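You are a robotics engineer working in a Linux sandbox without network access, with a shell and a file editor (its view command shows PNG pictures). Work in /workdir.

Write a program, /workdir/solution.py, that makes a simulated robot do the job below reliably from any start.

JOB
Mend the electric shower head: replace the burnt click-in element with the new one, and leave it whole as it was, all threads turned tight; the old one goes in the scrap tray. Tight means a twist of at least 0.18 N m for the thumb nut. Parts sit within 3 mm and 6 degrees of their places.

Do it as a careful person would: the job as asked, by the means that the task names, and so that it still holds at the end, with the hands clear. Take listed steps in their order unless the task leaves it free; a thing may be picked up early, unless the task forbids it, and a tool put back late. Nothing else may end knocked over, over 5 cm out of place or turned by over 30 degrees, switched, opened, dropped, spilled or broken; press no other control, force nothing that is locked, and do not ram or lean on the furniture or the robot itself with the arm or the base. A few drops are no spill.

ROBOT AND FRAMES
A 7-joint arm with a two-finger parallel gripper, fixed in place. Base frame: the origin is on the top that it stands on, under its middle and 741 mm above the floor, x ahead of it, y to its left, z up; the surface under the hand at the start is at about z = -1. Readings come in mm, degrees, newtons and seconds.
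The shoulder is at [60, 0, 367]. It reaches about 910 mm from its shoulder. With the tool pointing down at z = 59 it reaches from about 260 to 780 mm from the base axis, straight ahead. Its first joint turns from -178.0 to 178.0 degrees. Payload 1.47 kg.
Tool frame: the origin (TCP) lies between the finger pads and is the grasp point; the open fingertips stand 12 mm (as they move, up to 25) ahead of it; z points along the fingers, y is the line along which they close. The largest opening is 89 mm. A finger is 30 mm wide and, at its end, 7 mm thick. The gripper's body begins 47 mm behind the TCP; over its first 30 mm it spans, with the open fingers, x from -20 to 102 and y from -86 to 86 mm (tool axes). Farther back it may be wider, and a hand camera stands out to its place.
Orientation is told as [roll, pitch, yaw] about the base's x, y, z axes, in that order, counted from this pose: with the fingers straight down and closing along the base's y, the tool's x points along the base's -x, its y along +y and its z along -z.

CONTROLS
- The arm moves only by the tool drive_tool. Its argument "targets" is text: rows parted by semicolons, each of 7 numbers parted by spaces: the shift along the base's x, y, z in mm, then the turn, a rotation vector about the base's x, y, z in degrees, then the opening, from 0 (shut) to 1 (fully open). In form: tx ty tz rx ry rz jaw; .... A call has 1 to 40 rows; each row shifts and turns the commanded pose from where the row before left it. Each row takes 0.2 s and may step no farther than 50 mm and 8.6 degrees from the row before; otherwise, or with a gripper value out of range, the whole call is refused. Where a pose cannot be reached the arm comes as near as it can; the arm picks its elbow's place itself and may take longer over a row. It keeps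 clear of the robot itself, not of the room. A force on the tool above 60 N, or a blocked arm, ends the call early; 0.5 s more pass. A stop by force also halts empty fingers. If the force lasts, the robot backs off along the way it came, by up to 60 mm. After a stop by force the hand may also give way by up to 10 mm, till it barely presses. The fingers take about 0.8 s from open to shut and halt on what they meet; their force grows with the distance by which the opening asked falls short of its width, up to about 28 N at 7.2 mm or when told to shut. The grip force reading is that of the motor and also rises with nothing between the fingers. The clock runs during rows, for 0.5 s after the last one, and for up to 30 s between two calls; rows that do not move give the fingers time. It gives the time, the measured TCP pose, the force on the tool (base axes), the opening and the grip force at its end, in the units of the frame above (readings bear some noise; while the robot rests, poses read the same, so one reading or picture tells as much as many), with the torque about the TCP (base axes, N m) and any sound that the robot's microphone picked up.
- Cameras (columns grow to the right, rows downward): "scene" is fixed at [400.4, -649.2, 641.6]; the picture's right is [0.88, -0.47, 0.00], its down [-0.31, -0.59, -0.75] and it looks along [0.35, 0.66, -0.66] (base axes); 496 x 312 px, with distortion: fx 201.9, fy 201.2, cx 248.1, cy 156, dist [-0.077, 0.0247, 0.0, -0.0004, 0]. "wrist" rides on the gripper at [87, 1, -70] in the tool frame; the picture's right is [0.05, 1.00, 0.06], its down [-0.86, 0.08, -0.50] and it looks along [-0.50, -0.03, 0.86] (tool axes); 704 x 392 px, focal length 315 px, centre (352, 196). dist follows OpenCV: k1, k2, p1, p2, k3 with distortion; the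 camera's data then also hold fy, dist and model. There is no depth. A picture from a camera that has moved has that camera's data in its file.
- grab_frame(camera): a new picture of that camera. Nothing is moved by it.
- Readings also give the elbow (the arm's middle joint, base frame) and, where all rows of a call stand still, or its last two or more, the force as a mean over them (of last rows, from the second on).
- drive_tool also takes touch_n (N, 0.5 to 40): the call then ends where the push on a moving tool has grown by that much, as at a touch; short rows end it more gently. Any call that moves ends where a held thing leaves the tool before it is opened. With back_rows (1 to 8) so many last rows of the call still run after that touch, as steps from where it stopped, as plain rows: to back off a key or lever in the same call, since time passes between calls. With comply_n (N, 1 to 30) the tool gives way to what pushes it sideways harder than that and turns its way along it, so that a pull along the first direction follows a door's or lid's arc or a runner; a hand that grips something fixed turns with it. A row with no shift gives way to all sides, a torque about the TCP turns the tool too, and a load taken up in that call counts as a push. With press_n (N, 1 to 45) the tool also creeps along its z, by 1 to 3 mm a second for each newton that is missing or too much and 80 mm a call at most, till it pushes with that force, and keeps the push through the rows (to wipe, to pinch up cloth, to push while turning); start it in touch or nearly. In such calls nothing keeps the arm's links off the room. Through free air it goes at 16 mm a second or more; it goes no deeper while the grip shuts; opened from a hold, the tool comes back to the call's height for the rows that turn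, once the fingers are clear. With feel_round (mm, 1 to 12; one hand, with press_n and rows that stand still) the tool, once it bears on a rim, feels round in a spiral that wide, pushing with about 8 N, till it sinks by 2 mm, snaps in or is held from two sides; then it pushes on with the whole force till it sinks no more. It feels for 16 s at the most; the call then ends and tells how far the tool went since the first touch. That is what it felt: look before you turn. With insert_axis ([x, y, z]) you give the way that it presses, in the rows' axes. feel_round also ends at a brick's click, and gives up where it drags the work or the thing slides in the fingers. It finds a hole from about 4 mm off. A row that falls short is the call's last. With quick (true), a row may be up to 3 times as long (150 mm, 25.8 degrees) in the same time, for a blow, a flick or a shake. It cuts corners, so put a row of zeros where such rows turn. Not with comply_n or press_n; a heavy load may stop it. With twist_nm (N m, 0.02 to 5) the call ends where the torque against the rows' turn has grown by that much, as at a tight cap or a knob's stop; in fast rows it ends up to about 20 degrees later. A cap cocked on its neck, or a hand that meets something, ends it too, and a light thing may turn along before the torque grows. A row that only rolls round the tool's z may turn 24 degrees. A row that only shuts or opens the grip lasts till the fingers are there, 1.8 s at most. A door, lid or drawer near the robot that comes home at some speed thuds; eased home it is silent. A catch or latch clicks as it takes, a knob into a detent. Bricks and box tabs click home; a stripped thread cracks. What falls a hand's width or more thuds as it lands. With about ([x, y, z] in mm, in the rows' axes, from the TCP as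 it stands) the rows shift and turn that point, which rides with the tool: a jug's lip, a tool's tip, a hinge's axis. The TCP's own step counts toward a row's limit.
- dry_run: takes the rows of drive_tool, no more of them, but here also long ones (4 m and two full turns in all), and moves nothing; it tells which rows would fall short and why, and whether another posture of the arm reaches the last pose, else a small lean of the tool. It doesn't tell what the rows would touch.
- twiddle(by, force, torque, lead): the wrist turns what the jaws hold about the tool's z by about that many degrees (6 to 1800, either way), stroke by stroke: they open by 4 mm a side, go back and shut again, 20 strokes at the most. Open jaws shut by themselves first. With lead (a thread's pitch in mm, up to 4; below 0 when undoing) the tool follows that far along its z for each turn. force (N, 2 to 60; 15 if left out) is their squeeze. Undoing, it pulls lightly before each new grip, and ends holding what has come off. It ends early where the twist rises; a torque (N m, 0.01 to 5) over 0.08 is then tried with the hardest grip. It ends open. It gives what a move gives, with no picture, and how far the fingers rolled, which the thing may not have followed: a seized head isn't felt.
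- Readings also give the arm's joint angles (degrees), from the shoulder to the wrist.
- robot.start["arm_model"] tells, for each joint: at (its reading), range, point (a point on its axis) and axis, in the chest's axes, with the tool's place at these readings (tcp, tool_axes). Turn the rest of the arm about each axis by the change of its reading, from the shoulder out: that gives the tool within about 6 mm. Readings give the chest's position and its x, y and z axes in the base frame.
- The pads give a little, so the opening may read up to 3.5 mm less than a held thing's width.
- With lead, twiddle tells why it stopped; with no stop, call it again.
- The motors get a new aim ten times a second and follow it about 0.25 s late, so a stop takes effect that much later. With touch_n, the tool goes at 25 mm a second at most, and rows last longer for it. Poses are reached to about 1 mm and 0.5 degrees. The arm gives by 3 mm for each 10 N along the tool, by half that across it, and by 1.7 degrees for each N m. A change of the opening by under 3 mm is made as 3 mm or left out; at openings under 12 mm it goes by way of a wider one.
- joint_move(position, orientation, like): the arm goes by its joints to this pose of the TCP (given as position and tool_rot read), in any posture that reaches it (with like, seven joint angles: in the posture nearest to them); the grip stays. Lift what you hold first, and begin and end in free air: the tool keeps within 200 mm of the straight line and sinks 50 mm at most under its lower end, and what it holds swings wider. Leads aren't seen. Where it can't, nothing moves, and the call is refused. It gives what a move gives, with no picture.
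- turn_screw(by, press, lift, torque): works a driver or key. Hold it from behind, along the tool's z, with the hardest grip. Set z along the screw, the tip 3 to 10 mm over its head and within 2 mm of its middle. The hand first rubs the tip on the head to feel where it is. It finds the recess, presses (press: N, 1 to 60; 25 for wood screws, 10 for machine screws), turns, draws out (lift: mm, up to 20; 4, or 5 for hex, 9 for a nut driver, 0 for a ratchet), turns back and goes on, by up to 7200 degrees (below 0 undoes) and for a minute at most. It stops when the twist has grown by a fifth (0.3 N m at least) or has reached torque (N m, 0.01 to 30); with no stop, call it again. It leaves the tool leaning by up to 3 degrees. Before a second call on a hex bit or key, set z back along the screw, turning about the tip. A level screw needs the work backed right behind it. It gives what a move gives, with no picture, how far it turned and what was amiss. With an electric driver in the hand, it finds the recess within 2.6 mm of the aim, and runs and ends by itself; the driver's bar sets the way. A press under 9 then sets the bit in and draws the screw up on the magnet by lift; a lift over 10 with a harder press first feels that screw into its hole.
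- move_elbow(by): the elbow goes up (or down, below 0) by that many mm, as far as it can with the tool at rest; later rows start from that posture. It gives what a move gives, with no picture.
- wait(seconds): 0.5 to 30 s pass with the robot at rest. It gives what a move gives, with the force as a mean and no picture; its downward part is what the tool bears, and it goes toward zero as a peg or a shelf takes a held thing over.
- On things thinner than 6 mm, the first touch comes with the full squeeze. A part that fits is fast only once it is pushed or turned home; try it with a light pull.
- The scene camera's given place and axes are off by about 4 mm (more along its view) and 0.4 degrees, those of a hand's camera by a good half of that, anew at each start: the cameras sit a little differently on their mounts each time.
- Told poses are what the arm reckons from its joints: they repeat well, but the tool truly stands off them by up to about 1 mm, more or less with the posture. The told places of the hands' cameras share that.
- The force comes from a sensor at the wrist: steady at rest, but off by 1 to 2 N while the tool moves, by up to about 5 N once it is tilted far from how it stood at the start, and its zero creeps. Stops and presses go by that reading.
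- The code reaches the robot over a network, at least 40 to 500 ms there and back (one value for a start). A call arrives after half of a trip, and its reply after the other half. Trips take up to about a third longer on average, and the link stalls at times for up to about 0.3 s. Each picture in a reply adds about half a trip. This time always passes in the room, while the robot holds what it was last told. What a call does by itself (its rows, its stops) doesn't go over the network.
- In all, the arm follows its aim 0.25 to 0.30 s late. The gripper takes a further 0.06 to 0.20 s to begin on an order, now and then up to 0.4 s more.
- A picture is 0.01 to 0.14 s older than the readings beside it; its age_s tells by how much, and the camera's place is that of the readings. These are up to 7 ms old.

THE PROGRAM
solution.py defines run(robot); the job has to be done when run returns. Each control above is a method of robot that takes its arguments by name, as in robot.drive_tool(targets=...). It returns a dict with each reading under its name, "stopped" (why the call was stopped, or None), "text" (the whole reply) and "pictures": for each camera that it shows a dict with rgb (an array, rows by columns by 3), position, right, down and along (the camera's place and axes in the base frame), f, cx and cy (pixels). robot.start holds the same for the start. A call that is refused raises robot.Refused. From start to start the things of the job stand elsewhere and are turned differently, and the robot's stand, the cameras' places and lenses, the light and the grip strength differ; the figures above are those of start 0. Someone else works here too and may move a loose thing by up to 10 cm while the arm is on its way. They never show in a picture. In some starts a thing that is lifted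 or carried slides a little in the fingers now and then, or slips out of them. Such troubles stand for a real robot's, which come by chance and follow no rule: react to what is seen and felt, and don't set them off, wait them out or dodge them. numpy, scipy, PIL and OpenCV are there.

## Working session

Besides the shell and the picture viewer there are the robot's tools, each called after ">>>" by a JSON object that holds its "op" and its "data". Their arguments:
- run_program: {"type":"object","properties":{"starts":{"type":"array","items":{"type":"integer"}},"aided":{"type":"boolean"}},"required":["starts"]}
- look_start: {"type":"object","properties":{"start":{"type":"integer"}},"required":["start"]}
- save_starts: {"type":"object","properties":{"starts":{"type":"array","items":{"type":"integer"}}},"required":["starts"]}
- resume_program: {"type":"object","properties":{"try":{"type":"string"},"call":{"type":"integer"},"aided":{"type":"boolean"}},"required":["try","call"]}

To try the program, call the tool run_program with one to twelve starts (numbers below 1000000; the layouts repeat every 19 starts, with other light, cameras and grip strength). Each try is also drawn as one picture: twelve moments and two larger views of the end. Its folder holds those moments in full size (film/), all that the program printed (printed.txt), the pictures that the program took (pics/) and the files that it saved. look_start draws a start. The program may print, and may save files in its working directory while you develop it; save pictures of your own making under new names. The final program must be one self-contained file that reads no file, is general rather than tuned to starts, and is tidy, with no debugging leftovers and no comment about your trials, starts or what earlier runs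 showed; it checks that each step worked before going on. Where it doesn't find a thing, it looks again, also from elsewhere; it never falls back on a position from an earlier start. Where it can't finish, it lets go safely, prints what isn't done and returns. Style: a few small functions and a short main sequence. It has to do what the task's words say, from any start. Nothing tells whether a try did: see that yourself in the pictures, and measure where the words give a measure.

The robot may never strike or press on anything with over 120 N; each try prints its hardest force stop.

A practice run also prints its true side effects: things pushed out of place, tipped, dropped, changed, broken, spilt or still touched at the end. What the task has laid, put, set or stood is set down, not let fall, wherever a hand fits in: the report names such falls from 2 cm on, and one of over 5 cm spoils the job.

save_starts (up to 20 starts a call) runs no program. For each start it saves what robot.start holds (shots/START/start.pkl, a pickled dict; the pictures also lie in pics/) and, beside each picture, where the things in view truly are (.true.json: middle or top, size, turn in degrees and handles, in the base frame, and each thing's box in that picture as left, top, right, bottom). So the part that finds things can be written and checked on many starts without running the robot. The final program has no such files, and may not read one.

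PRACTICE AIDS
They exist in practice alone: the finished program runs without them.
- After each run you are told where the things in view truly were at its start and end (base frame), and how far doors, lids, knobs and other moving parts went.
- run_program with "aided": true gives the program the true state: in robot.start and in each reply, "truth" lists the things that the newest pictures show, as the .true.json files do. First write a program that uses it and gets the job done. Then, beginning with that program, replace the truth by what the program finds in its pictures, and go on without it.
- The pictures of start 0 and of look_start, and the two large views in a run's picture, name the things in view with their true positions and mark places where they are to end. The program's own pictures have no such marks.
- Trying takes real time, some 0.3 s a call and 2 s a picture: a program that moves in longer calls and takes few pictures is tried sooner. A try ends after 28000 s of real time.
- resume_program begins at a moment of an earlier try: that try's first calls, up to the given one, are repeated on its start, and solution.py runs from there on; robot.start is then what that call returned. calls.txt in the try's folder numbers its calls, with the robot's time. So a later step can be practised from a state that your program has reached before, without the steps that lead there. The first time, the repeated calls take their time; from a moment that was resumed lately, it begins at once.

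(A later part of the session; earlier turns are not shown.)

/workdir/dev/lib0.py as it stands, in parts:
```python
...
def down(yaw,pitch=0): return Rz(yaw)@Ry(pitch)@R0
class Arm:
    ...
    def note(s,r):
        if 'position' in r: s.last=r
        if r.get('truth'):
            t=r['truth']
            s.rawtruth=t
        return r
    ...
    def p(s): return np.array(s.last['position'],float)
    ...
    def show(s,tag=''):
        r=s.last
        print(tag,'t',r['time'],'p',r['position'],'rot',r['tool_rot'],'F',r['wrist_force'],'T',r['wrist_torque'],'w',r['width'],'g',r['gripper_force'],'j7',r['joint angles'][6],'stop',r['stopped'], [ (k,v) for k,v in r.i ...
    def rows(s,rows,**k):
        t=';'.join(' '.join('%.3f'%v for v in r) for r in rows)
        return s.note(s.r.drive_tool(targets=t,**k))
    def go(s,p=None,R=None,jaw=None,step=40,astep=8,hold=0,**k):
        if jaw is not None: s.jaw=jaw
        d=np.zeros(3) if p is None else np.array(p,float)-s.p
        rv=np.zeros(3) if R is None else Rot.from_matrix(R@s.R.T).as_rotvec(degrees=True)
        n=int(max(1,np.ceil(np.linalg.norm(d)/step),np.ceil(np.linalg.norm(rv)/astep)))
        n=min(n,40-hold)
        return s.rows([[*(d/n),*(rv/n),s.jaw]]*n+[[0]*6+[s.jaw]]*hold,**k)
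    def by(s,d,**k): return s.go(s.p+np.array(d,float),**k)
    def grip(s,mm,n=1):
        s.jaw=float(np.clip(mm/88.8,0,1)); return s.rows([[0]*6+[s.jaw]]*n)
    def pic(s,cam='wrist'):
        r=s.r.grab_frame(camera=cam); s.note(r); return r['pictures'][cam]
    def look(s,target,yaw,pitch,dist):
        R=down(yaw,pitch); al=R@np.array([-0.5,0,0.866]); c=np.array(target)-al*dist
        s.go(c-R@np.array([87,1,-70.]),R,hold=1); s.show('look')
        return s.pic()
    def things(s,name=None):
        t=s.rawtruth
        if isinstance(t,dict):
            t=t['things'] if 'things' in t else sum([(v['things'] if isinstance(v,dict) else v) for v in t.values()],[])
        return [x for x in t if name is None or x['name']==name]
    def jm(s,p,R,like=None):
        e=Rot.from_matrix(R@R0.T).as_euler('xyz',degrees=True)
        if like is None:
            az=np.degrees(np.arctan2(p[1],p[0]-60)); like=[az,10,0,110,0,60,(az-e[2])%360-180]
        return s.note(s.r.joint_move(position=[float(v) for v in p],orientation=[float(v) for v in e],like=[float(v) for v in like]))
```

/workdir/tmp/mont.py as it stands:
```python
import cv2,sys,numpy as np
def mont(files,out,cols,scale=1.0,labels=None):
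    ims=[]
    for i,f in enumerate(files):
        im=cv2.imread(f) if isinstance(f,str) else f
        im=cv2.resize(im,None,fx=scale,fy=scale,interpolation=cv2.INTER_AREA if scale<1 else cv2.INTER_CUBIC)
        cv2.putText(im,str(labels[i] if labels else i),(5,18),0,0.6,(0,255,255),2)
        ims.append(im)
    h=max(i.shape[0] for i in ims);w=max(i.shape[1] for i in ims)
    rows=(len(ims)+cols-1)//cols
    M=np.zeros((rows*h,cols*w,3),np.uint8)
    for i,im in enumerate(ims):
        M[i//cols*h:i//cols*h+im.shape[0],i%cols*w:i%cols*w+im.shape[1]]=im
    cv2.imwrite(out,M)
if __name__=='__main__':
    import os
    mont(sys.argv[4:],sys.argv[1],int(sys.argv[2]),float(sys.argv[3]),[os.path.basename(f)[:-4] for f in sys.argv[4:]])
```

View /workdir/tmp/m1.png

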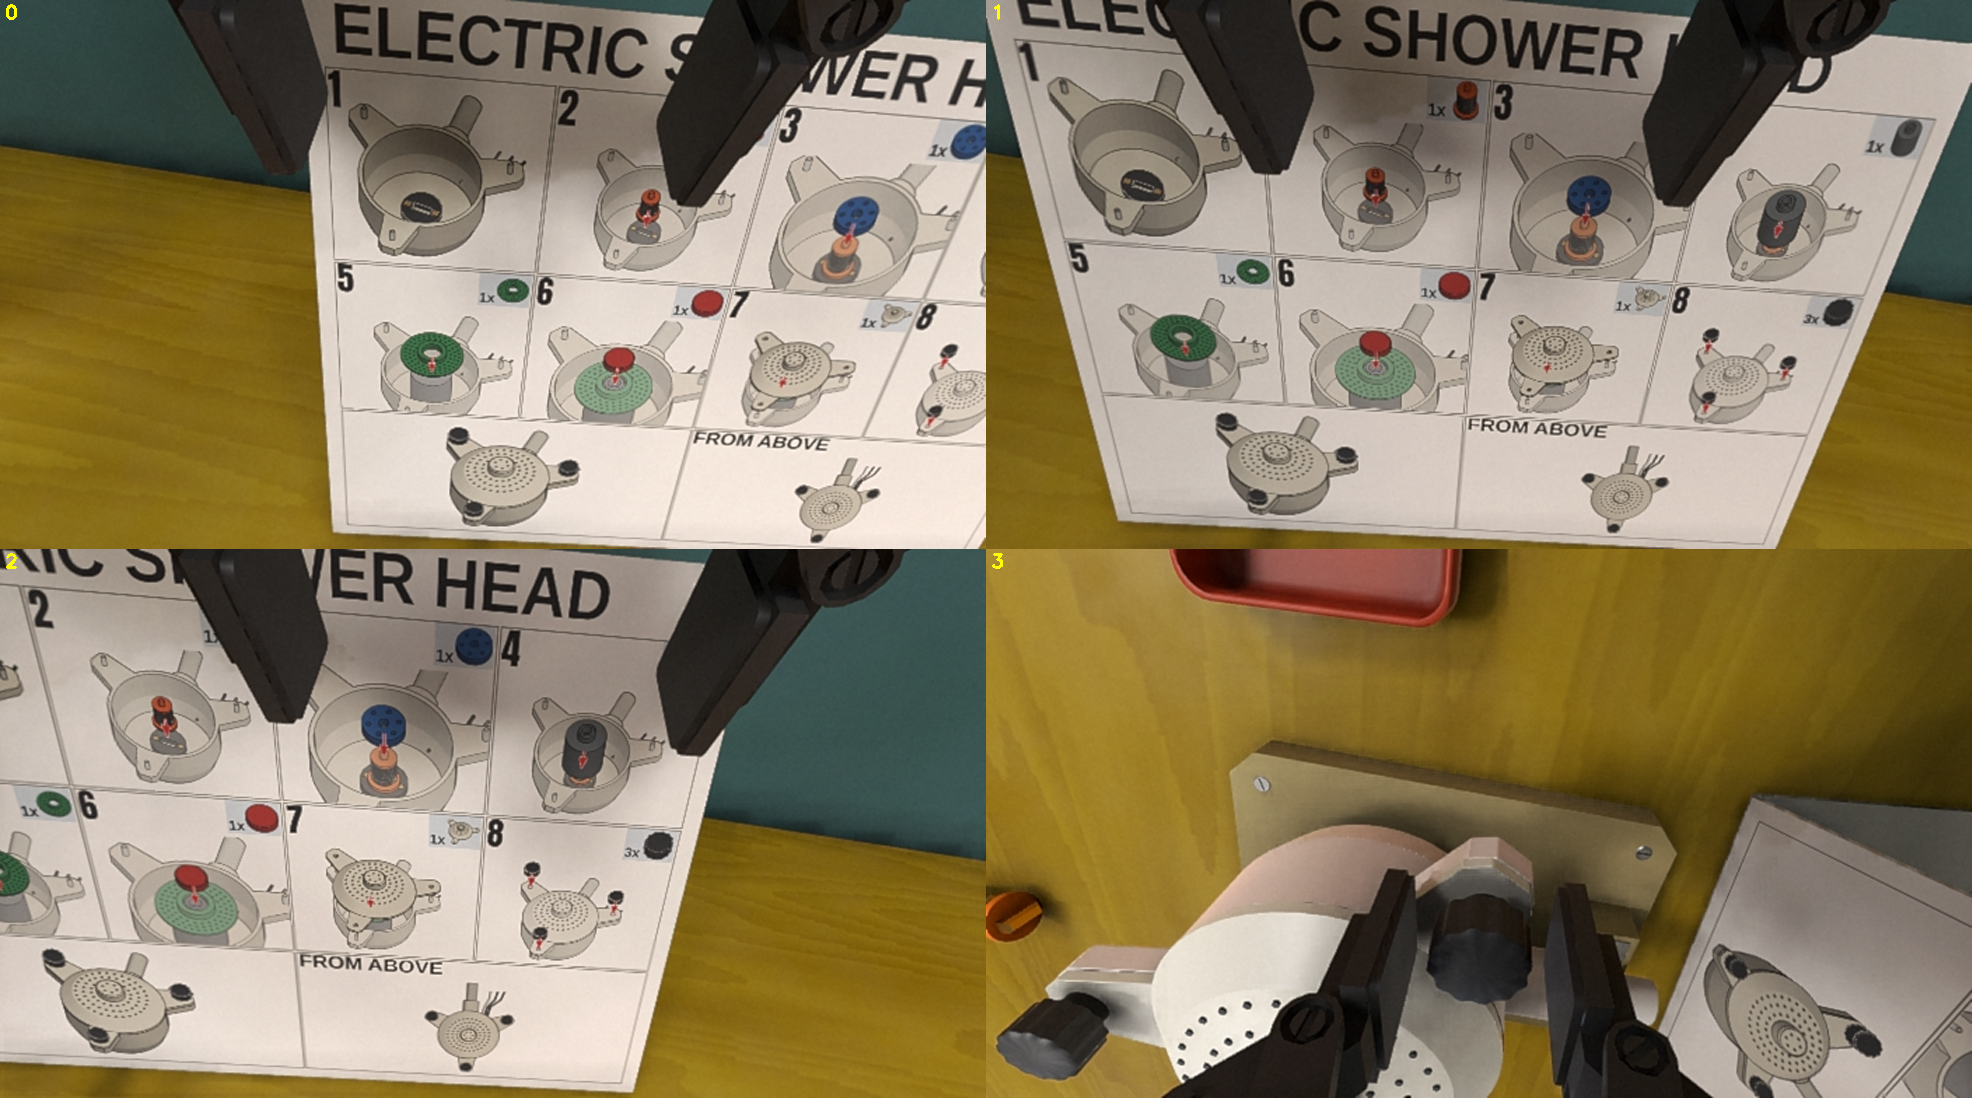

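```bash
cd /workdir; cat > dev/e1.py <<'E'
def run(robot):
    a=Arm(robot)
    a.jm([450,100,300],down(190))
    for w in (88,70,55,40,25,10,0):
        a.go([450,0,32],down(190),jaw=w/88.8,hold=2); a.by([0,0,-25],touch_n=3,step=1.5); print(w,a.last['width'],a.p,a.last['wrist_force'])
        a.by([0,0,10])
    a.by([0,0,150])
    for n,pk in zip([(367,237),(475,124),(518,274)],[(600,80),(660,110),(600,150)]):
        a.go([*n,180],down(190),jaw=45/88.8)
        a.jm([*n,180],down(190))
        a.go([*n,124],down(190),hold=1)
        for k in range(3):
            r=a.note(robot.twiddle(by=-1800,force=30,torque=0.6,lead=-1.25)); a.show('tw')
            if r['width']<30: break
        print(r['text'])
        a.pic(); print(a.things('thumb nut'))
        a.by([0,0,15],step=3,touch_n=8); a.show('lift'); a.pic()
        a.by([0,0,40])
        a.jm(a.p,down(190))
        a.go([*pk,180]); a.go([*pk,35]); a.by([0,0,-20],step=2,touch_n=3); a.show('put'); a.grip(45); a.pic(); a.go([*pk,180])
    a.go([453,212,190],down(194),jaw=60/88.8); a.pic(); print(a.things('spray plate'))
    a.go([453,212,142],touch_n=4); a.show(); a.grip(0); a.show('plate'); a.pic()
    a.by([0,0,30],step=3,touch_n=15); a.show('lift'); a.pic(); a.by([0,0,40]); a.pic(); print(a.things())
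    a.go([420,-20,212]); a.go([420,-20,75]); a.by([0,0,-40],step=2,touch_n=4); a.show('put'); a.grip(60); a.by([0,0,180]); a.pic()
    a.look([453,212,90],194,30,190)
    a.look([453,212,90],194,0,170)
    a.look([453,212,90],194,-20,190)
    print(a.things())
E
cat dev/lib0.py dev/e1.py > solution.py
```

```text
(no output)
```

>>> {"op": "run_program", "data": {"starts": [0], "aided": true}}

```text
start 0: the program ran to its end; ended at 619 s after 95 calls; force stops 0; side effects: none; picture: runs/005_start0/film.png
truly, at the start (base frame, mm): spray plate middle [458.0, 193.0, 113.0], turned 14.0 degrees; new element middle [572.0, -3.0, 12.0], turned -66.0 degrees; thumb nut middle [475.0, 124.0, 108.0], turned 142.0 degrees; thumb nut middle [518.0, 274.0, 108.0], turned 14.0 degrees; thumb nut middle [367.0, 237.0, 108.0], turned -135.0 degrees; scrap tray top [270.0, 131.0, 3.0], turned 17.0 degrees; leaflet middle [485.0, 507.0, 129.0], turned 20.0 degrees; scrap tray middle [270.0, 131.0, 14.0], turned 17.0 degrees
truly, at the end (base frame, mm): heating chamber middle [453.0, 211.0, 68.0], turned 14.0 degrees; strainer disc middle [453.0, 211.0, 98.0], turned 14.0 degrees; flow restrictor middle [453.0, 211.0, 104.0], turned 14.0 degrees; spray plate middle [423.0, -41.0, 19.0], turned 14.0 degrees; new element middle [572.0, -3.0, 12.0], turned -66.0 degrees; thumb nut middle [473.0, -153.0, 12.0], turned -120.0 degrees; thumb nut middle [486.0, 39.0, 15.0], turned 48.0 degrees; thumb nut middle [330.0, 3.0, 15.0], turned 96.0 degrees; scrap tray top [270.0, 131.0, 3.0], turned 17.0 degrees; leaflet middle [485.0, 507.0, 129.0], turned 20.0 degrees; scrap tray middle [270.0, 131.0, 14.0], turned 17.0 degrees
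.0, 'tilt': 0, 'foot_top_z': [-1.0, 28.0]}, {'name': 'leaflet', 'centre': [485.0, 507.0, 129.0], 'size': [410.0, 188.0, 259.0], 'yaw': 20.0, 'tilt': 0, 'foot_top_z': [-1.0, 259.0]}]
put t 610.0 p [420.0, -20.8, 52.6] rot [-0.1, -0.3, -166.1] F [-0.3, -0.4, -0.5] T [0.05, -0.04, 0.0] w 34.0 g 26.9 j7 -36.2 stop stopped in row 13: the force on the tool changed by as much as was asked; the commanded pose now lies on the row's line, as far along as the tool got [('stopped in row 13', "the force on the tool changed by as much as was asked; the commanded pose now lies on the row's line, as far along as the tool got")]
look t 615.2 p [414.5, 203.6, 176.3] rot [0.0, 29.9, -165.7] F [0.0, -0.4, 0.4] T [0.03, 0.04, 0.02] w 60.0 g 0.1 j7 103.5 stop None []
look t 617.0 p [450.5, 211.9, 167.0] rot [0.2, 0.0, -166.1] F [-0.3, -0.5, 0.1] T [0.07, -0.04, 0.0] w 60.0 g 0.1 j7 24.9 stop None []
look t 618.4 p [491.6, 223.6, 175.7] rot [-0.1, -20.1, -166.1] F [-0.5, -0.8, 0.2] T [0.1, -0.08, -0.03] w 60.0 g 0.0 j7 22.3 stop None []
[{'name': 'heating chamber', 'centre': [453.0, 211.0, 68.0], 'size': [54.0, 54.0, 70.0], 'yaw': 14.0, 'tilt': 0, 'foot_top_z': [33.0, 103.0]}, {'name': 'strainer disc', 'centre': [453.0, 211.0, 98.0], 'size': [80.0, 80.0, 12.0], 'yaw': 14.0, 'tilt': 0, 'foot_top_z': [92.0, 104.0]}, {'name': 'flow restrictor', 'centre': [453.0, 211.0, 104.0], 'size': [30.0, 30.0, 18.0], 'yaw': 14.0, 'tilt': 0, 'foot_top_z': [95.0, 112.0]}, {'name': 'spray plate', 'centre': [423.0, -41.0, 19.0], 'size': [186.0, 168.0, 40.0], 'yaw': 14.0, 'tilt': 0, 'foot_top_z': [-1.0, 39.0]}, {'name': 'new element', 'centre': [572.0, -3.0, 12.0], 'size': [28.0, 28.0, 50.0], 'yaw': -66.0, 'tilt': 94, 'foot_top_z': [-4.0, 28.0]}, {'name': 'thumb nut', 'centre': [473.0, -153.0, 12.0], 'size': [25.0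, 25.0, 20.0], 'yaw': -120.0, 'tilt': 90, 'foot_top_z': [-4.0, 27.0]}, {'name': 'thumb nut', 'centre': [486.0, 39.0, 15.0], 'size': [25.0, 25.0, 20.0], 'yaw': 48.0, 'tilt': 0, 'foot_top_z': [4.0, 25.0]}, {'name': 'thumb nut', 'centre': [330.0, 3.0, 15.0], 'size': [25.0, 25.0, 20.0], 'yaw': 96.0, 'tilt': 0, 'foot_top_z': [4.0, 25.0]}, {'name': 'scrap tray', 'top': [270.0, 131.0, 3.0], 'size': [113.0, 91.0], 'yaw': 17.0}, {'name': 'leaflet', 'centre': [485.0, 507.0, 129.0], 'size': [410.0, 188.0, 259.0], 'yaw': 20.0, 'tilt': 0, 'foot_top_z': [-1.0, 259.0]}, {'name': 'scrap tray', 'centre': [270.0, 131.0, 14.0], 'size': [119.0, 97.0, 29.0], 'yaw': 17.0, 'tilt': 0, 'foot_top_z': [-1.0, 28.0]}]
```

```bash
cd /workdir/runs/005_start0/; grep -v "^\[{" printed.txt | sed 's/the force on the tool changed.*//' | cut -c1-330 | grep -v "^chest\|^elbow"; grep "^\[{" printed.txt | head -3| cut -c1-500; ls pics/*.png | xargs
```

```text
88 88.8 [4.502e+02 2.000e-01 1.220e+01] [-0.1, 0.1, 0.6]
70 70.0 [ 4.507e+02 -2.000e-01  1.830e+01] [-0.3, 0.2, 0.8]
55 54.8 [4.51e+02 4.00e-01 2.18e+01] [-0.2, 0.0, 0.5]
40 40.0 [ 4.506e+02 -4.000e-01  2.390e+01] [0.2, 0.0, 0.7]
25 24.8 [ 4.496e+02 -2.000e-01  2.480e+01] [0.2, -0.2, 0.6]
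10 10.0 [ 4.51e+02 -3.00e-01  2.44e+01] [-0.3, 0.2, 0.7]
0 0.0 [4.51e+02 1.00e-01 2.38e+01] [0.1, 0.1, 0.4]
tw t 108.9 p [367.1, 237.1, 127.8] rot [0.1, -0.1, 60.6] F [-0.2, 0.0, -0.3] T [0.0, -0.03, 0.0] w 38.0 g 0.0 j7 -175.3 stop None [('mean force', [-0.2, -0.02, -0.24]), ('fingers rolled', -950.0), ('strokes', 6)]
tw t 184.1 p [366.7, 236.7, 130.7] rot [-0.3, 0.1, 61.1] F [0.0, 0.2, 0.0] T [-0.03, -0.01, -0.01] w 38.0 g 0.1 j7 -175.6 stop None [('mean force', [0.0, 0.08, -0.04]), ('fingers rolled', -900.0), ('strokes', 6)]
tw t 201.2 p [367.2, 237.5, 136.0] rot [-0.3, -0.1, 61.1] F [-0.1, 0.1, -0.2] T [-0.02, -0.02, -0.01] w 24.8 g 27.9 j7 -172.8 stop it has come off its thread and is still held [('fingers rolled', -180.0), ('strokes', 2)]
time: 201.2
position: [367.2, 237.5, 136.0]
tool_rot: [-0.3, -0.1, 61.1]
wrist_force: [-0.1, 0.1, -0.2]
wrist_torque: [-0.02, -0.02, -0.01]
width: 24.8
gripper_force: 27.9
joint angles: [-37.1, 23.9, 70.9, 143.6, -41.9, 35.4, -172.8]
fingers rolled: -180.0
strokes: 2
stopped: it has come off its thread and is still held
lift t 202.8 p [367.2, 237.5, 151.9] rot [-0.4, -0.1, 61.1] F [-0.1, -0.1, -0.2] T [0.01, -0.02, -0.01] w 44.8 g 0.1 j7 -168.4 stop None []
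put t 213.8 p [599.6, 79.4, 23.1] rot [-0.1, -0.1, -169.8] F [-0.3, 0.3, 0.4] T [-0.03, -0.04, 0.0] w 44.8 g 0.0 j7 -7.8 stop stopped in row 8: 
tw t 284.8 p [475.0, 125.1, 127.6] rot [-0.4, -0.8, 29.8] F [0.0, -0.3, -0.3] T [0.04, 0.0, 0.0] w 38.0 g 0.1 j7 -175.3 stop None [('mean force', [0.03, -0.27, -0.24]), ('fingers rolled', -920.0), ('strokes', 6)]
tw t 358.2 p [474.9, 124.4, 130.8] rot [1.0, -0.8, 40.1] F [-0.2, -0.3, -0.1] T [0.04, -0.02, -0.01] w 38.0 g 0.0 j7 -175.3 stop None [('mean force', [-0.14, -0.34, -0.02]), ('fingers rolled', -910.0), ('strokes', 6)]
tw t 389.2 p [474.9, 123.8, 137.6] rot [0.6, -0.2, 30.1] F [-0.3, -0.2, -0.1] T [0.03, -0.05, -0.01] w 25.2 g 27.5 j7 -168.6 stop it has come off its thread and is still held [('fingers rolled', -350.0), ('strokes', 3)]
time: 389.2
position: [474.9, 123.8, 137.6]
tool_rot: [0.6, -0.2, 30.1]
wrist_force: [-0.3, -0.2, -0.1]
wrist_torque: [0.03, -0.05, -0.01]
width: 25.2
gripper_force: 27.5
joint angles: [-42.0, 24.6, 56.7, 134.9, -34.8, 36.2, -168.6]
fingers rolled: -350.0
strokes: 3
stopped: it has come off its thread and is still held
lift t 390.9 p [475.0, 123.8, 152.1] rot [0.6, -0.3, 30.1] F [-0.2, -0.2, -0.2] T [0.03, -0.03, -0.01] w 45.2 g 0.1 j7 -166.5 stop None [('heard', 'thud')]
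put t 401.1 p [660.5, 109.8, 23.2] rot [0.0, -0.1, -169.9] F [-0.5, -0.4, 0.5] T [0.05, -0.05, 0.0] w 45.2 g 0.0 j7 -0.2 stop stopped in row 8: 
tw t 472.8 p [517.7, 274.3, 127.5] rot [-1.1, 0.3, 40.0] F [-0.1, -0.5, -0.1] T [0.07, -0.02, 0.0] w 38.0 g 0.0 j7 -163.8 stop None [('mean force', [-0.07, -0.47, -0.05]), ('fingers rolled', -930.0), ('strokes', 6)]
tw t 548.7 p [518.1, 274.7, 130.7] rot [-0.4, 0.3, 40.8] F [0.1, -0.6, 0.2] T [0.09, 0.01, 0.0] w 38.0 g 0.1 j7 -164.2 stop None [('mean force', [0.15, -0.67, 0.14]), ('fingers rolled', -900.0), ('strokes', 6)]
tw t 579.5 p [517.7, 273.7, 137.2] rot [-0.1, 0.3, 40.7] F [-0.1, -0.5, 0.2] T [0.08, -0.01, 0.0] w 25.2 g 27.7 j7 -164.6 stop it has come off its thread and is still held [('fingers rolled', -360.0), ('strokes', 3)]
time: 579.5
position: [517.7, 273.7, 137.2]
tool_rot: [-0.1, 0.3, 40.7]
wrist_force: [-0.1, -0.5, 0.2]
wrist_torque: [0.08, -0.01, 0.0]
width: 25.2
gripper_force: 27.7
joint angles: [-11.1, 38.3, 46.1, 111.3, -37.8, 47.0, -164.6]
fingers rolled: -360.0
strokes: 3
stopped: it has come off its thread and is still held
lift t 581.1 p [517.2, 273.6, 152.6] rot [-0.1, 0.3, 40.7] F [-0.4, -0.5, 0.0] T [0.07, -0.05, 0.0] w 45.2 g 0.0 j7 -165.6 stop None []
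put t 591.5 p [600.2, 149.7, 23.0] rot [-0.1, -0.1, -170.0] F [-0.5, -0.3, 0.7] T [0.04, -0.05, 0.0] w 45.2 g 0.0 j7 -4.2 stop stopped in row 8: 
 t 597.7 p [453.5, 212.7, 141.1] rot [-0.1, 0.1, -166.3] F [-0.3, -0.5, 0.3] T [0.07, -0.04, 0.0] w 60.0 g 0.2 j7 11.2 stop None []
plate t 599.4 p [454.5, 212.7, 144.0] rot [0.0, 0.3, -166.1] F [-0.7, -1.0, 6.1] T [-0.24, 0.27, 0.01] w 34.0 g 26.8 j7 11.4 stop None [('mean force', [-0.4, -0.44, 3.19])]
lift t 601.3 p [454.3, 213.0, 150.9] rot [0.1, 0.2, -166.0] F [-0.2, -0.2, -0.4] T [0.02, -0.02, 0.0] w 34.0 g 26.6 j7 11.7 stop stopped in row 6: 
put t 610.0 p [420.0, -20.8, 52.6] rot [-0.1, -0.3, -166.1] F [-0.3, -0.4, -0.5] T [0.05, -0.04, 0.0] w 34.0 g 26.9 j7 -36.2 stop stopped in row 13: 
look t 615.2 p [414.5, 203.6, 176.3] rot [0.0, 29.9, -165.7] F [0.0, -0.4, 0.4] T [0.03, 0.04, 0.02] w 60.0 g 0.1 j7 103.5 stop None []
look t 617.0 p [450.5, 211.9, 167.0] rot [0.2, 0.0, -166.1] F [-0.3, -0.5, 0.1] T [0.07, -0.04, 0.0] w 60.0 g 0.1 j7 24.9 stop None []
look t 618.4 p [491.6, 223.6, 175.7] rot [-0.1, -20.1, -166.1] F [-0.5, -0.8, 0.2] T [0.1, -0.08, -0.03] w 60.0 g 0.0 j7 22.3 stop None []
[{'name': 'thumb nut', 'centre': [475.0, 124.0, 108.0], 'size': [25.0, 25.0, 20.0], 'yaw': 142.0, 'tilt': 0, 'foot_top_z': [98.0, 118.0]}, {'name': 'thumb nut', 'centre': [518.0, 274.0, 108.0], 'size': [25.0, 25.0, 20.0], 'yaw': 14.0, 'tilt': 0, 'foot_top_z': [97.0, 118.0]}, {'name': 'thumb nut', 'centre': [367.0, 237.0, 119.0], 'size': [25.0, 25.0, 20.0], 'yaw': 96.0, 'tilt': 0, 'foot_top_z': [108.0, 129.0]}]
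[{'name': 'thumb nut', 'centre': [475.0, 124.0, 119.0], 'size': [25.0, 25.0, 20.0], 'yaw': 162.0, 'tilt': 3, 'foot_top_z': [108.0, 130.0]}, {'name': 'thumb nut', 'centre': [518.0, 274.0, 108.0], 'size': [25.0, 25.0, 20.0], 'yaw': 14.0, 'tilt': 0, 'foot_top_z': [97.0, 118.0]}, {'name': 'thumb nut', 'centre': [367.0, 237.0, 114.0], 'size': [25.0, 25.0, 20.0], 'yaw': 96.0, 'tilt': 0, 'foot_top_z': [103.0, 124.0]}]
[{'name': 'thumb nut', 'centre': [473.0, -153.0, 12.0], 'size': [25.0, 25.0, 20.0], 'yaw': -120.0, 'tilt': 90, 'foot_top_z': [-4.0, 27.0]}, {'name': 'thumb nut', 'centre': [518.0, 273.0, 118.0], 'size': [25.0, 25.0, 20.0], 'yaw': 47.0, 'tilt': 1, 'foot_top_z': [108.0, 129.0]}, {'name': 'thumb nut', 'centre': [367.0, 237.0, 114.0], 'size': [25.0, 25.0, 20.0], 'yaw': 96.0, 'tilt': 0, 'foot_top_z': [103.0, 124.0]}]
pics/000_scene.png pics/000_wrist.png pics/040_wrist.png pics/042_wrist.png pics/050_wrist.png pics/061_wrist.png pics/063_wrist.png pics/070_wrist.png pics/081_wrist.png pics/083_wrist.png pics/090_wrist.png pics/093_wrist.png pics/096_wrist.png pics/098_wrist.png pics/100_wrist.png pics/107_wrist.png pics/109_wrist.png pics/111_wrist.png pics/113_wrist.png
```

```bash
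cd /workdir/runs/005_start0/pics; python3 ../../../tmp/mont.py ../../../tmp/m1.png 2 1.3 040_wrist.png 096_wrist.png 100_wrist.png 109_wrist.png 111_wrist.png 113_wrist.png
```

```text
(no output)
```

View /workdir/tmp/m1.png

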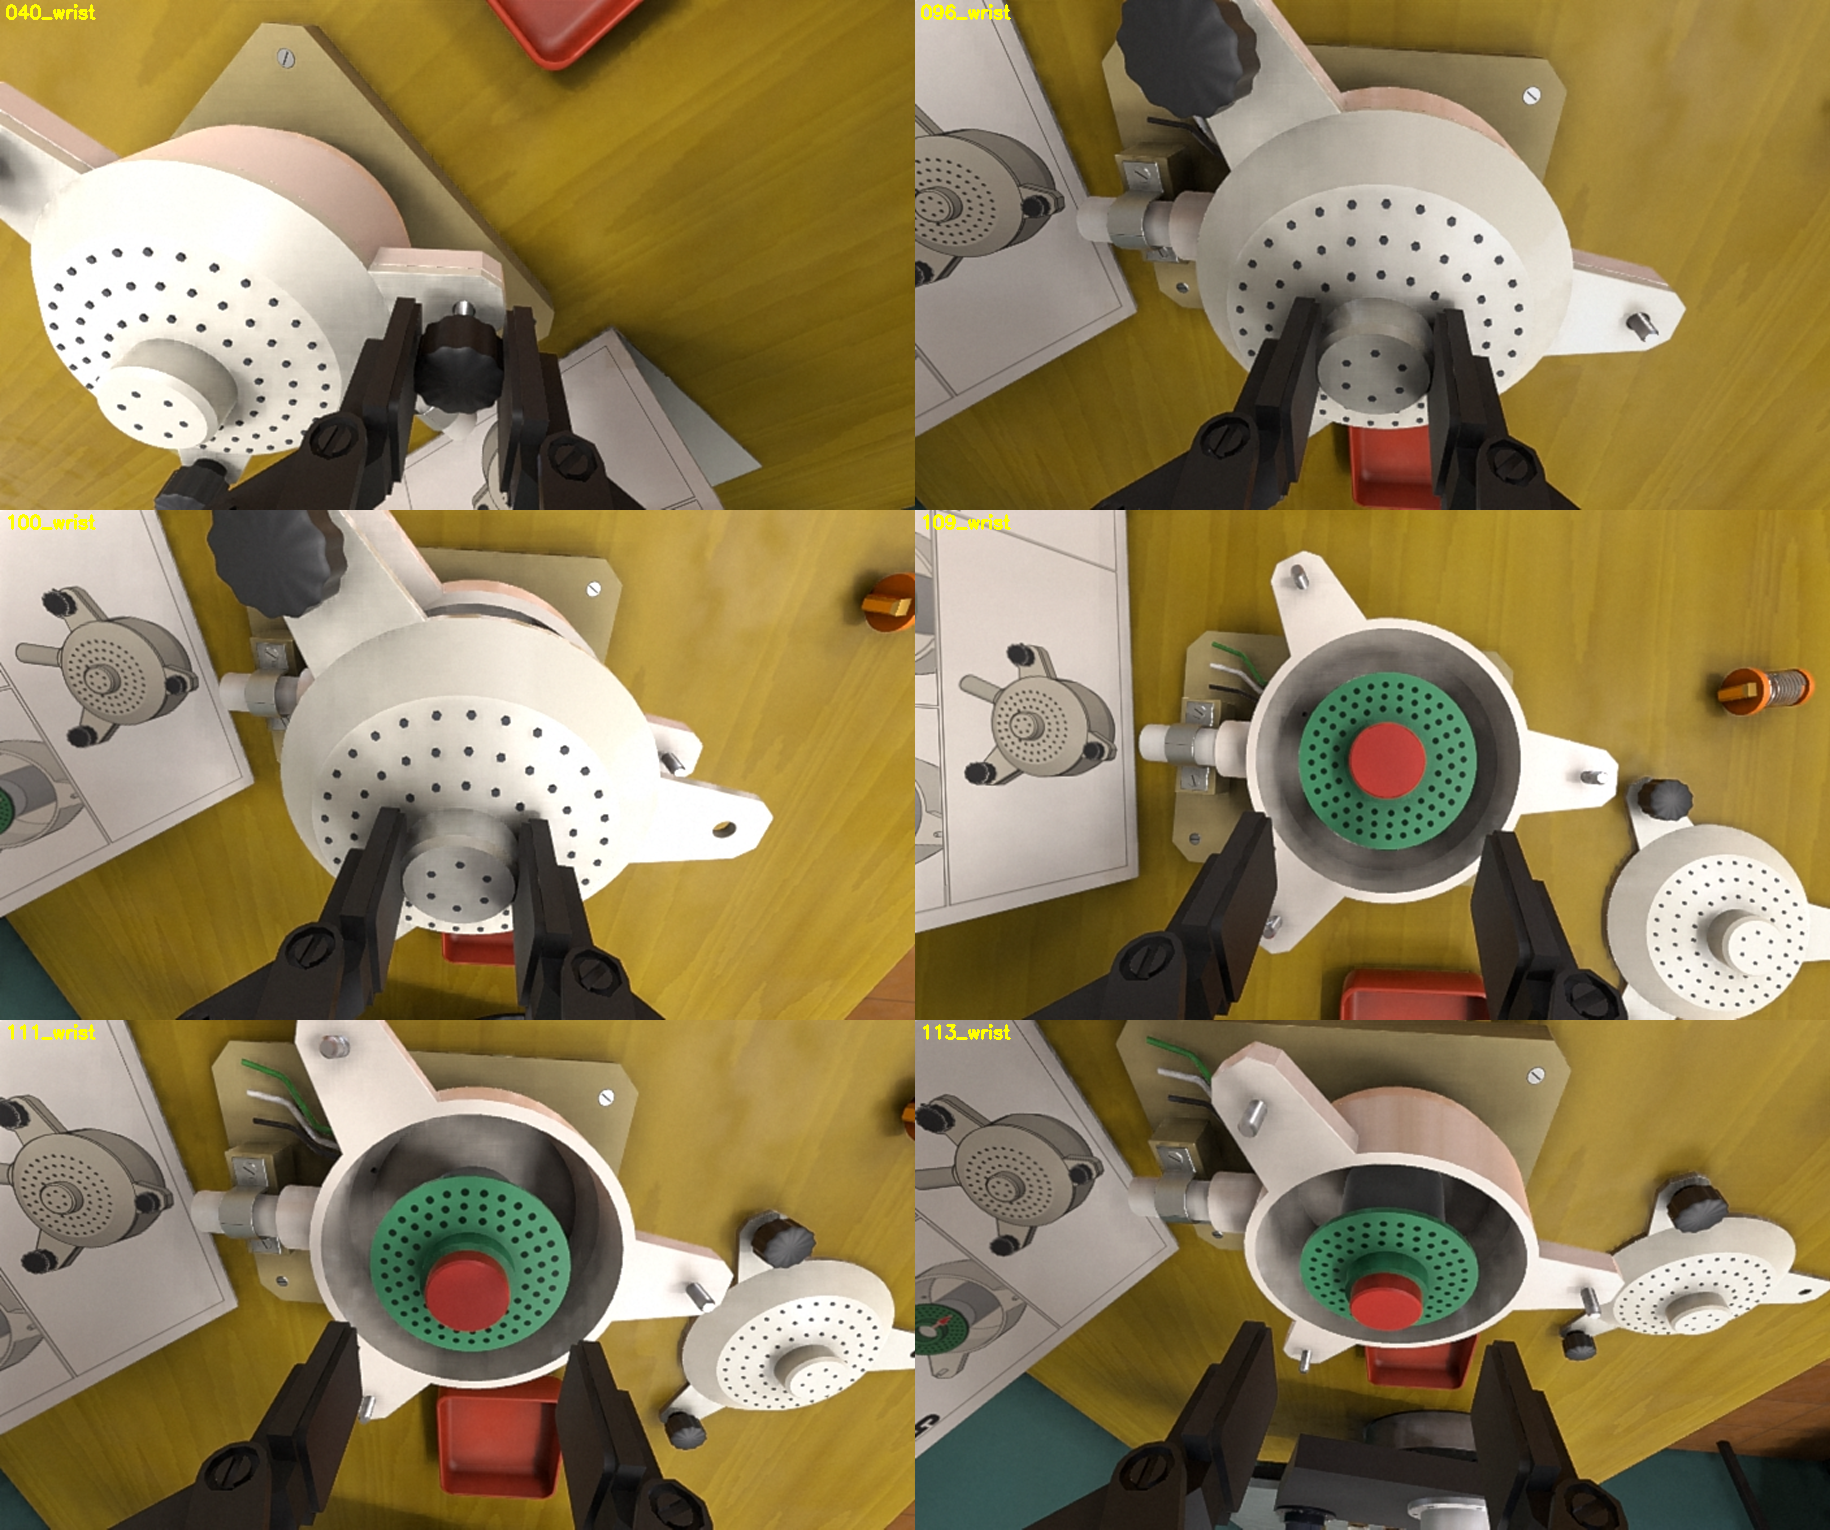

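```bash
cd /workdir; python3 - <<'E'
s=open('dev/lib0.py').read()
a=s.index("        print(tag,'t'"); b=s.index("    def rows")
s=s[:a]+"        print(tag,'t',r['time'],'p',r['position'],'rot',r['tool_rot'],'F',r['wrist_force'],'T',r['wrist_torque'],'w',r['width'],'g',r['gripper_force'],'j3',r['joint angles'][2],'j7',r['joint angles'][6],'stop',(r['stopped'] or '')[:60],r.get('heard',''))\n"+s[b:]
s+='''    def fine(s,p,R=None,n=2):
        for i in range(n):
            s.go(p,R,hold=0); e=s.p-np.array(p)
            print('  err',e.round(2),end='')
            if np.abs(e).max()<.25: break
        print()
    def tell(s,*names):
        for t in s.things():
            if any(n in t['name'] for n in names): print('   ',*t.values())
'''
open('dev/lib0.py','w').write(s)
E
cat > dev/e1.py <<'E'
def azim(p): return np.degrees(np.arctan2(p[1],p[0]-60))
def run(robot):
    a=Arm(robot)
    C=np.array([453.3,211.6]); Y=azim(C)+180
    a.jm([*C,260],down(Y))
    for dy,z in ((-110,190),(-40,230),(40,180),(110,210)):
        a.fine([*C,z],down(Y+dy),3); a.pic()
    a.look([*C,110],Y,20,180)
    a.look([*C,110],Y,-20,180)
    for n,pk in zip([(367,237),(475,124),(518,274)],[(600,80),(660,110),(600,150)]):
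        y0=azim(n)+180-132
        a.go([*n,180],down(y0),jaw=45/88.8)
        a.go([*n,127],down(y0)); a.fine([*n,127],down(y0),1)
        for k in range(14):
            a.jaw=0.2
            a.rows([[0]*6+[.2]]+[[0,0,0,0,0,24,.2]]*11); a.show('turned')
            a.rows([[0,0,1.5,0,0,0,.2]]); a.show('pull')
            if k>3 and a.last['wrist_force'][2]>-1.5: break
            a.rows([[0,0,-1.5,0,0,0,.2],[0]*6+[.38],[0,0,.75,0,0,0,.38]]+[[0,0,0,0,0,-24,.38]]*11)
        a.pic(); a.tell('nut')
        a.by([0,0,15],step=3,touch_n=8); a.show('lift'); a.pic()
        a.by([0,0,40])
        a.go([*pk,180],down(190)); a.go([*pk,40]); a.by([0,0,-20],step=2,touch_n=3); a.show('put'); a.grip(45); a.pic(); a.go([*pk,180])
    a.go([*C,190],down(194),jaw=50/88.8); a.pic()
    a.fine([*C,146]); a.grip(0); a.show('plate'); a.pic()
    a.by([0,0,30],step=3,touch_n=15); a.show('lift'); a.pic(); a.go([*C,200]); a.pic(); a.tell('plate')
    a.go([400,-30,200]); a.go([400,-30,65]); a.by([0,0,-20],step=2,touch_n=4); a.show('put'); a.grip(60); a.by([0,0,180]); a.pic()
    a.go([*C,170],down(194),jaw=50/88.8); a.pic()
    a.fine([*C,130]); a.grip(0); a.show('restrictor'); a.pic()
    a.by([0,0,30],step=3,touch_n=15); a.show('lift'); a.pic()
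    a.go([540,70,160]); a.go([540,70,45]); a.by([0,0,-20],step=2,touch_n=2); a.show('put'); a.grip(60); a.by([0,0,30]); a.pic(); a.tell('restr'); a.look([540,70,10],194,-35,130); a.go([540,70,170],down(194))
    a.go([*C,160],down(194),jaw=55/88.8); a.pic()
    a.fine([*C,122]); a.grip(0); a.show('strainer'); a.pic()
    a.by([0,0,30],step=3,touch_n=15); a.show('lift'); a.pic()
    a.go([680,20,160]); a.go([680,20,40]); a.by([0,0,-20],step=2,touch_n=2); a.show('put'); a.grip(60); a.by([0,0,30]); a.pic(); a.tell('strain'); a.go([680,20,170])
    a.go([*C,160],down(194),jaw=80/88.8); a.pic()
    a.look([*C,90],194,20,170)
    a.look([*C,90],194,-20,170)
    a.go([*C,160],down(194),jaw=70/88.8)
    a.tell('')
E
cat dev/lib0.py dev/e1.py > solution.py
```

```text
(no output)
```

>>> {"op": "run_program", "data": {"starts": [0], "aided": true}}

```text
start 0: the program ran to its end; ended at 227 s after 160 calls; force stops 4, the hardest at 91 N; side effects: sh nut2 was turned back after it was tightened; picture: runs/006_start0/film.png
truly, at the start (base frame, mm): spray plate middle [458.0, 193.0, 113.0], turned 14.0 degrees; new element middle [572.0, -3.0, 12.0], turned -66.0 degrees; thumb nut middle [475.0, 124.0, 108.0], turned 142.0 degrees; thumb nut middle [518.0, 274.0, 108.0], turned 14.0 degrees; thumb nut middle [367.0, 237.0, 108.0], turned -135.0 degrees; scrap tray top [270.0, 131.0, 3.0], turned 17.0 degrees; leaflet middle [485.0, 507.0, 129.0], turned 20.0 degrees; scrap tray middle [270.0, 131.0, 14.0], turned 17.0 degrees
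truly, at the end (base frame, mm): spray plate middle [458.0, 193.0, 113.0], turned 13.0 degrees; new element middle [572.0, -3.0, 12.0], turned -66.0 degrees; thumb nut middle [475.0, 124.0, 108.0], turned 142.0 degrees; thumb nut middle [518.0, 274.0, 108.0], turned 14.0 degrees; thumb nut middle [367.0, 237.0, 112.0], turned -42.0 degrees; scrap tray top [270.0, 131.0, 3.0], turned 17.0 degrees; scrap tray middle [270.0, 131.0, 14.0], turned 17.0 degrees
j7 -175.1 stop  
  err [-1.8 -0.5  1. ]  err [-1.7 -0.2  0.2]
plate t 181.0 p [451.7, 211.7, 149.4] rot [2.5, 1.4, 64.8] F [-9.6, -8.0, 13.2] T [0.28, 0.81, 0.16] w 44.4 g 20.2 j3 98.0 j7 -166.8 stop  
lift t 183.0 p [455.4, 211.9, 166.1] rot [0.8, 1.3, 63.9] F [-0.3, 0.1, -0.1] T [-0.02, -0.03, 0.0] w 0.0 g 5.7 j3 99.7 j7 -165.4 stop stopped in row 8: the held thing left the tool; the commande 
    spray plate [458.0, 193.0, 113.0] [186.0, 168.0, 40.0] 13.0 0 [93.0, 133.0]
put t 188.9 p [419.8, 74.4, 182.1] rot [0.8, 1.6, 63.2] F [-0.1, 0.0, 0.0] T [-0.01, -0.02, 0.0] w 0.0 g 22.0 j3 110.2 j7 -175.8 stop  
  err [ -28.8 -113.4  198.4]  err [ -29.7 -108.2  192. ]
restrictor t 197.9 p [423.6, 103.4, 322.0] rot [1.0, 1.6, 78.0] F [-0.3, 0.0, 0.1] T [0.0, -0.05, 0.0] w 0.0 g 20.1 j3 146.6 j7 -175.3 stop  
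lift t 200.6 p [423.9, 103.5, 351.8] rot [1.0, 1.6, 78.1] F [-0.1, -0.3, -0.1] T [0.04, -0.02, 0.0] w 0.0 g 20.0 j3 142.5 j7 -175.2 stop  
put t 204.7 p [431.5, 100.7, 338.8] rot [1.0, 1.6, 78.0] F [-0.3, 0.0, -0.1] T [-0.01, -0.04, 0.0] w 0.0 g 19.8 j3 150.8 j7 -175.5 stop  
look t 207.7 p [433.2, 100.9, 364.3] rot [1.5, 1.4, 79.1] F [-0.2, 0.0, -0.2] T [0.0, -0.02, -0.01] w 59.6 g 0.0 j3 151.7 j7 -175.2 stop  
  err [ -19.9 -108.8  238.4]  err [ -19.9 -108.8  238.3]
strainer t 212.7 p [433.4, 102.8, 360.3] rot [1.5, 1.5, 79.0] F [-0.1, 0.0, 0.1] T [-0.01, -0.02, -0.01] w 0.0 g 20.9 j3 152.1 j7 -175.1 stop  
lift t 215.4 p [433.1, 102.8, 390.0] rot [1.5, 1.5, 79.0] F [0.0, 0.0, -0.2] T [-0.01, 0.0, -0.01] w 0.0 g 21.2 j3 149.2 j7 -175.0 stop  
put t 219.5 p [437.4, 101.0, 381.4] rot [1.5, 1.5, 79.0] F [-0.1, 0.0, 0.1] T [-0.01, -0.01, 0.0] w 0.0 g 21.6 j3 153.0 j7 -175.1 stop  
look t 224.6 p [440.7, 99.5, 408.4] rot [1.5, 1.5, 79.1] F [-0.2, 0.1, -0.1] T [-0.02, -0.03, 0.0] w 80.4 g 0.0 j3 153.8 j7 -175.2 stop  
look t 225.4 p [440.7, 99.5, 408.4] rot [1.5, 1.5, 79.1] F [-0.2, 0.1, -0.2] T [-0.02, -0.03, 0.0] w 80.4 g 0.1 j3 153.8 j7 -175.2 stop  
    spray plate [458.0, 193.0, 113.0] [186.0, 168.0, 40.0] 13.0 0 [93.0, 133.0]
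    new element [572.0, -3.0, 12.0] [28.0, 28.0, 50.0] -66.0 94 [-4.0, 28.0]
    thumb nut [475.0, 124.0, 108.0] [25.0, 25.0, 20.0] 142.0 0 [98.0, 118.0]
    thumb nut [518.0, 274.0, 108.0] [25.0, 25.0, 20.0] 14.0 0 [97.0, 118.0]
    thumb nut [367.0, 237.0, 112.0] [25.0, 25.0, 20.0] -42.0 0 [102.0, 123.0]
    scrap tray [270.0, 131.0, 3.0] [113.0, 91.0] 17.0
    scrap tray [270.0, 131.0, 14.0] [119.0, 97.0, 29.0] 17.0 0 [-1.0, 28.0]
```

>>> {"op": "save_starts", "data": {"starts": [19,20,21,22,23,26,29,32,45,48,51]}}

```text
shots/19: start.pkl, pics/000_scene.true.json, pics/000_wrist.true.json
shots/20: start.pkl, pics/000_scene.true.json, pics/000_wrist.true.json
shots/21: start.pkl, pics/000_scene.true.json, pics/000_wrist.true.json
shots/22: start.pkl, pics/000_scene.true.json, pics/000_wrist.true.json
shots/23: start.pkl, pics/000_scene.true.json, pics/000_wrist.true.json
shots/26: start.pkl, pics/000_scene.true.json, pics/000_wrist.true.json
shots/29: start.pkl, pics/000_scene.true.json, pics/000_wrist.true.json
shots/32: start.pkl, pics/000_scene.true.json, pics/000_wrist.true.json
shots/45: start.pkl, pics/000_scene.true.json, pics/000_wrist.true.json
shots/48: start.pkl, pics/000_scene.true.json, pics/000_wrist.true.json
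shots/51: start.pkl, pics/000_scene.true.json, pics/000_wrist.true.json
```

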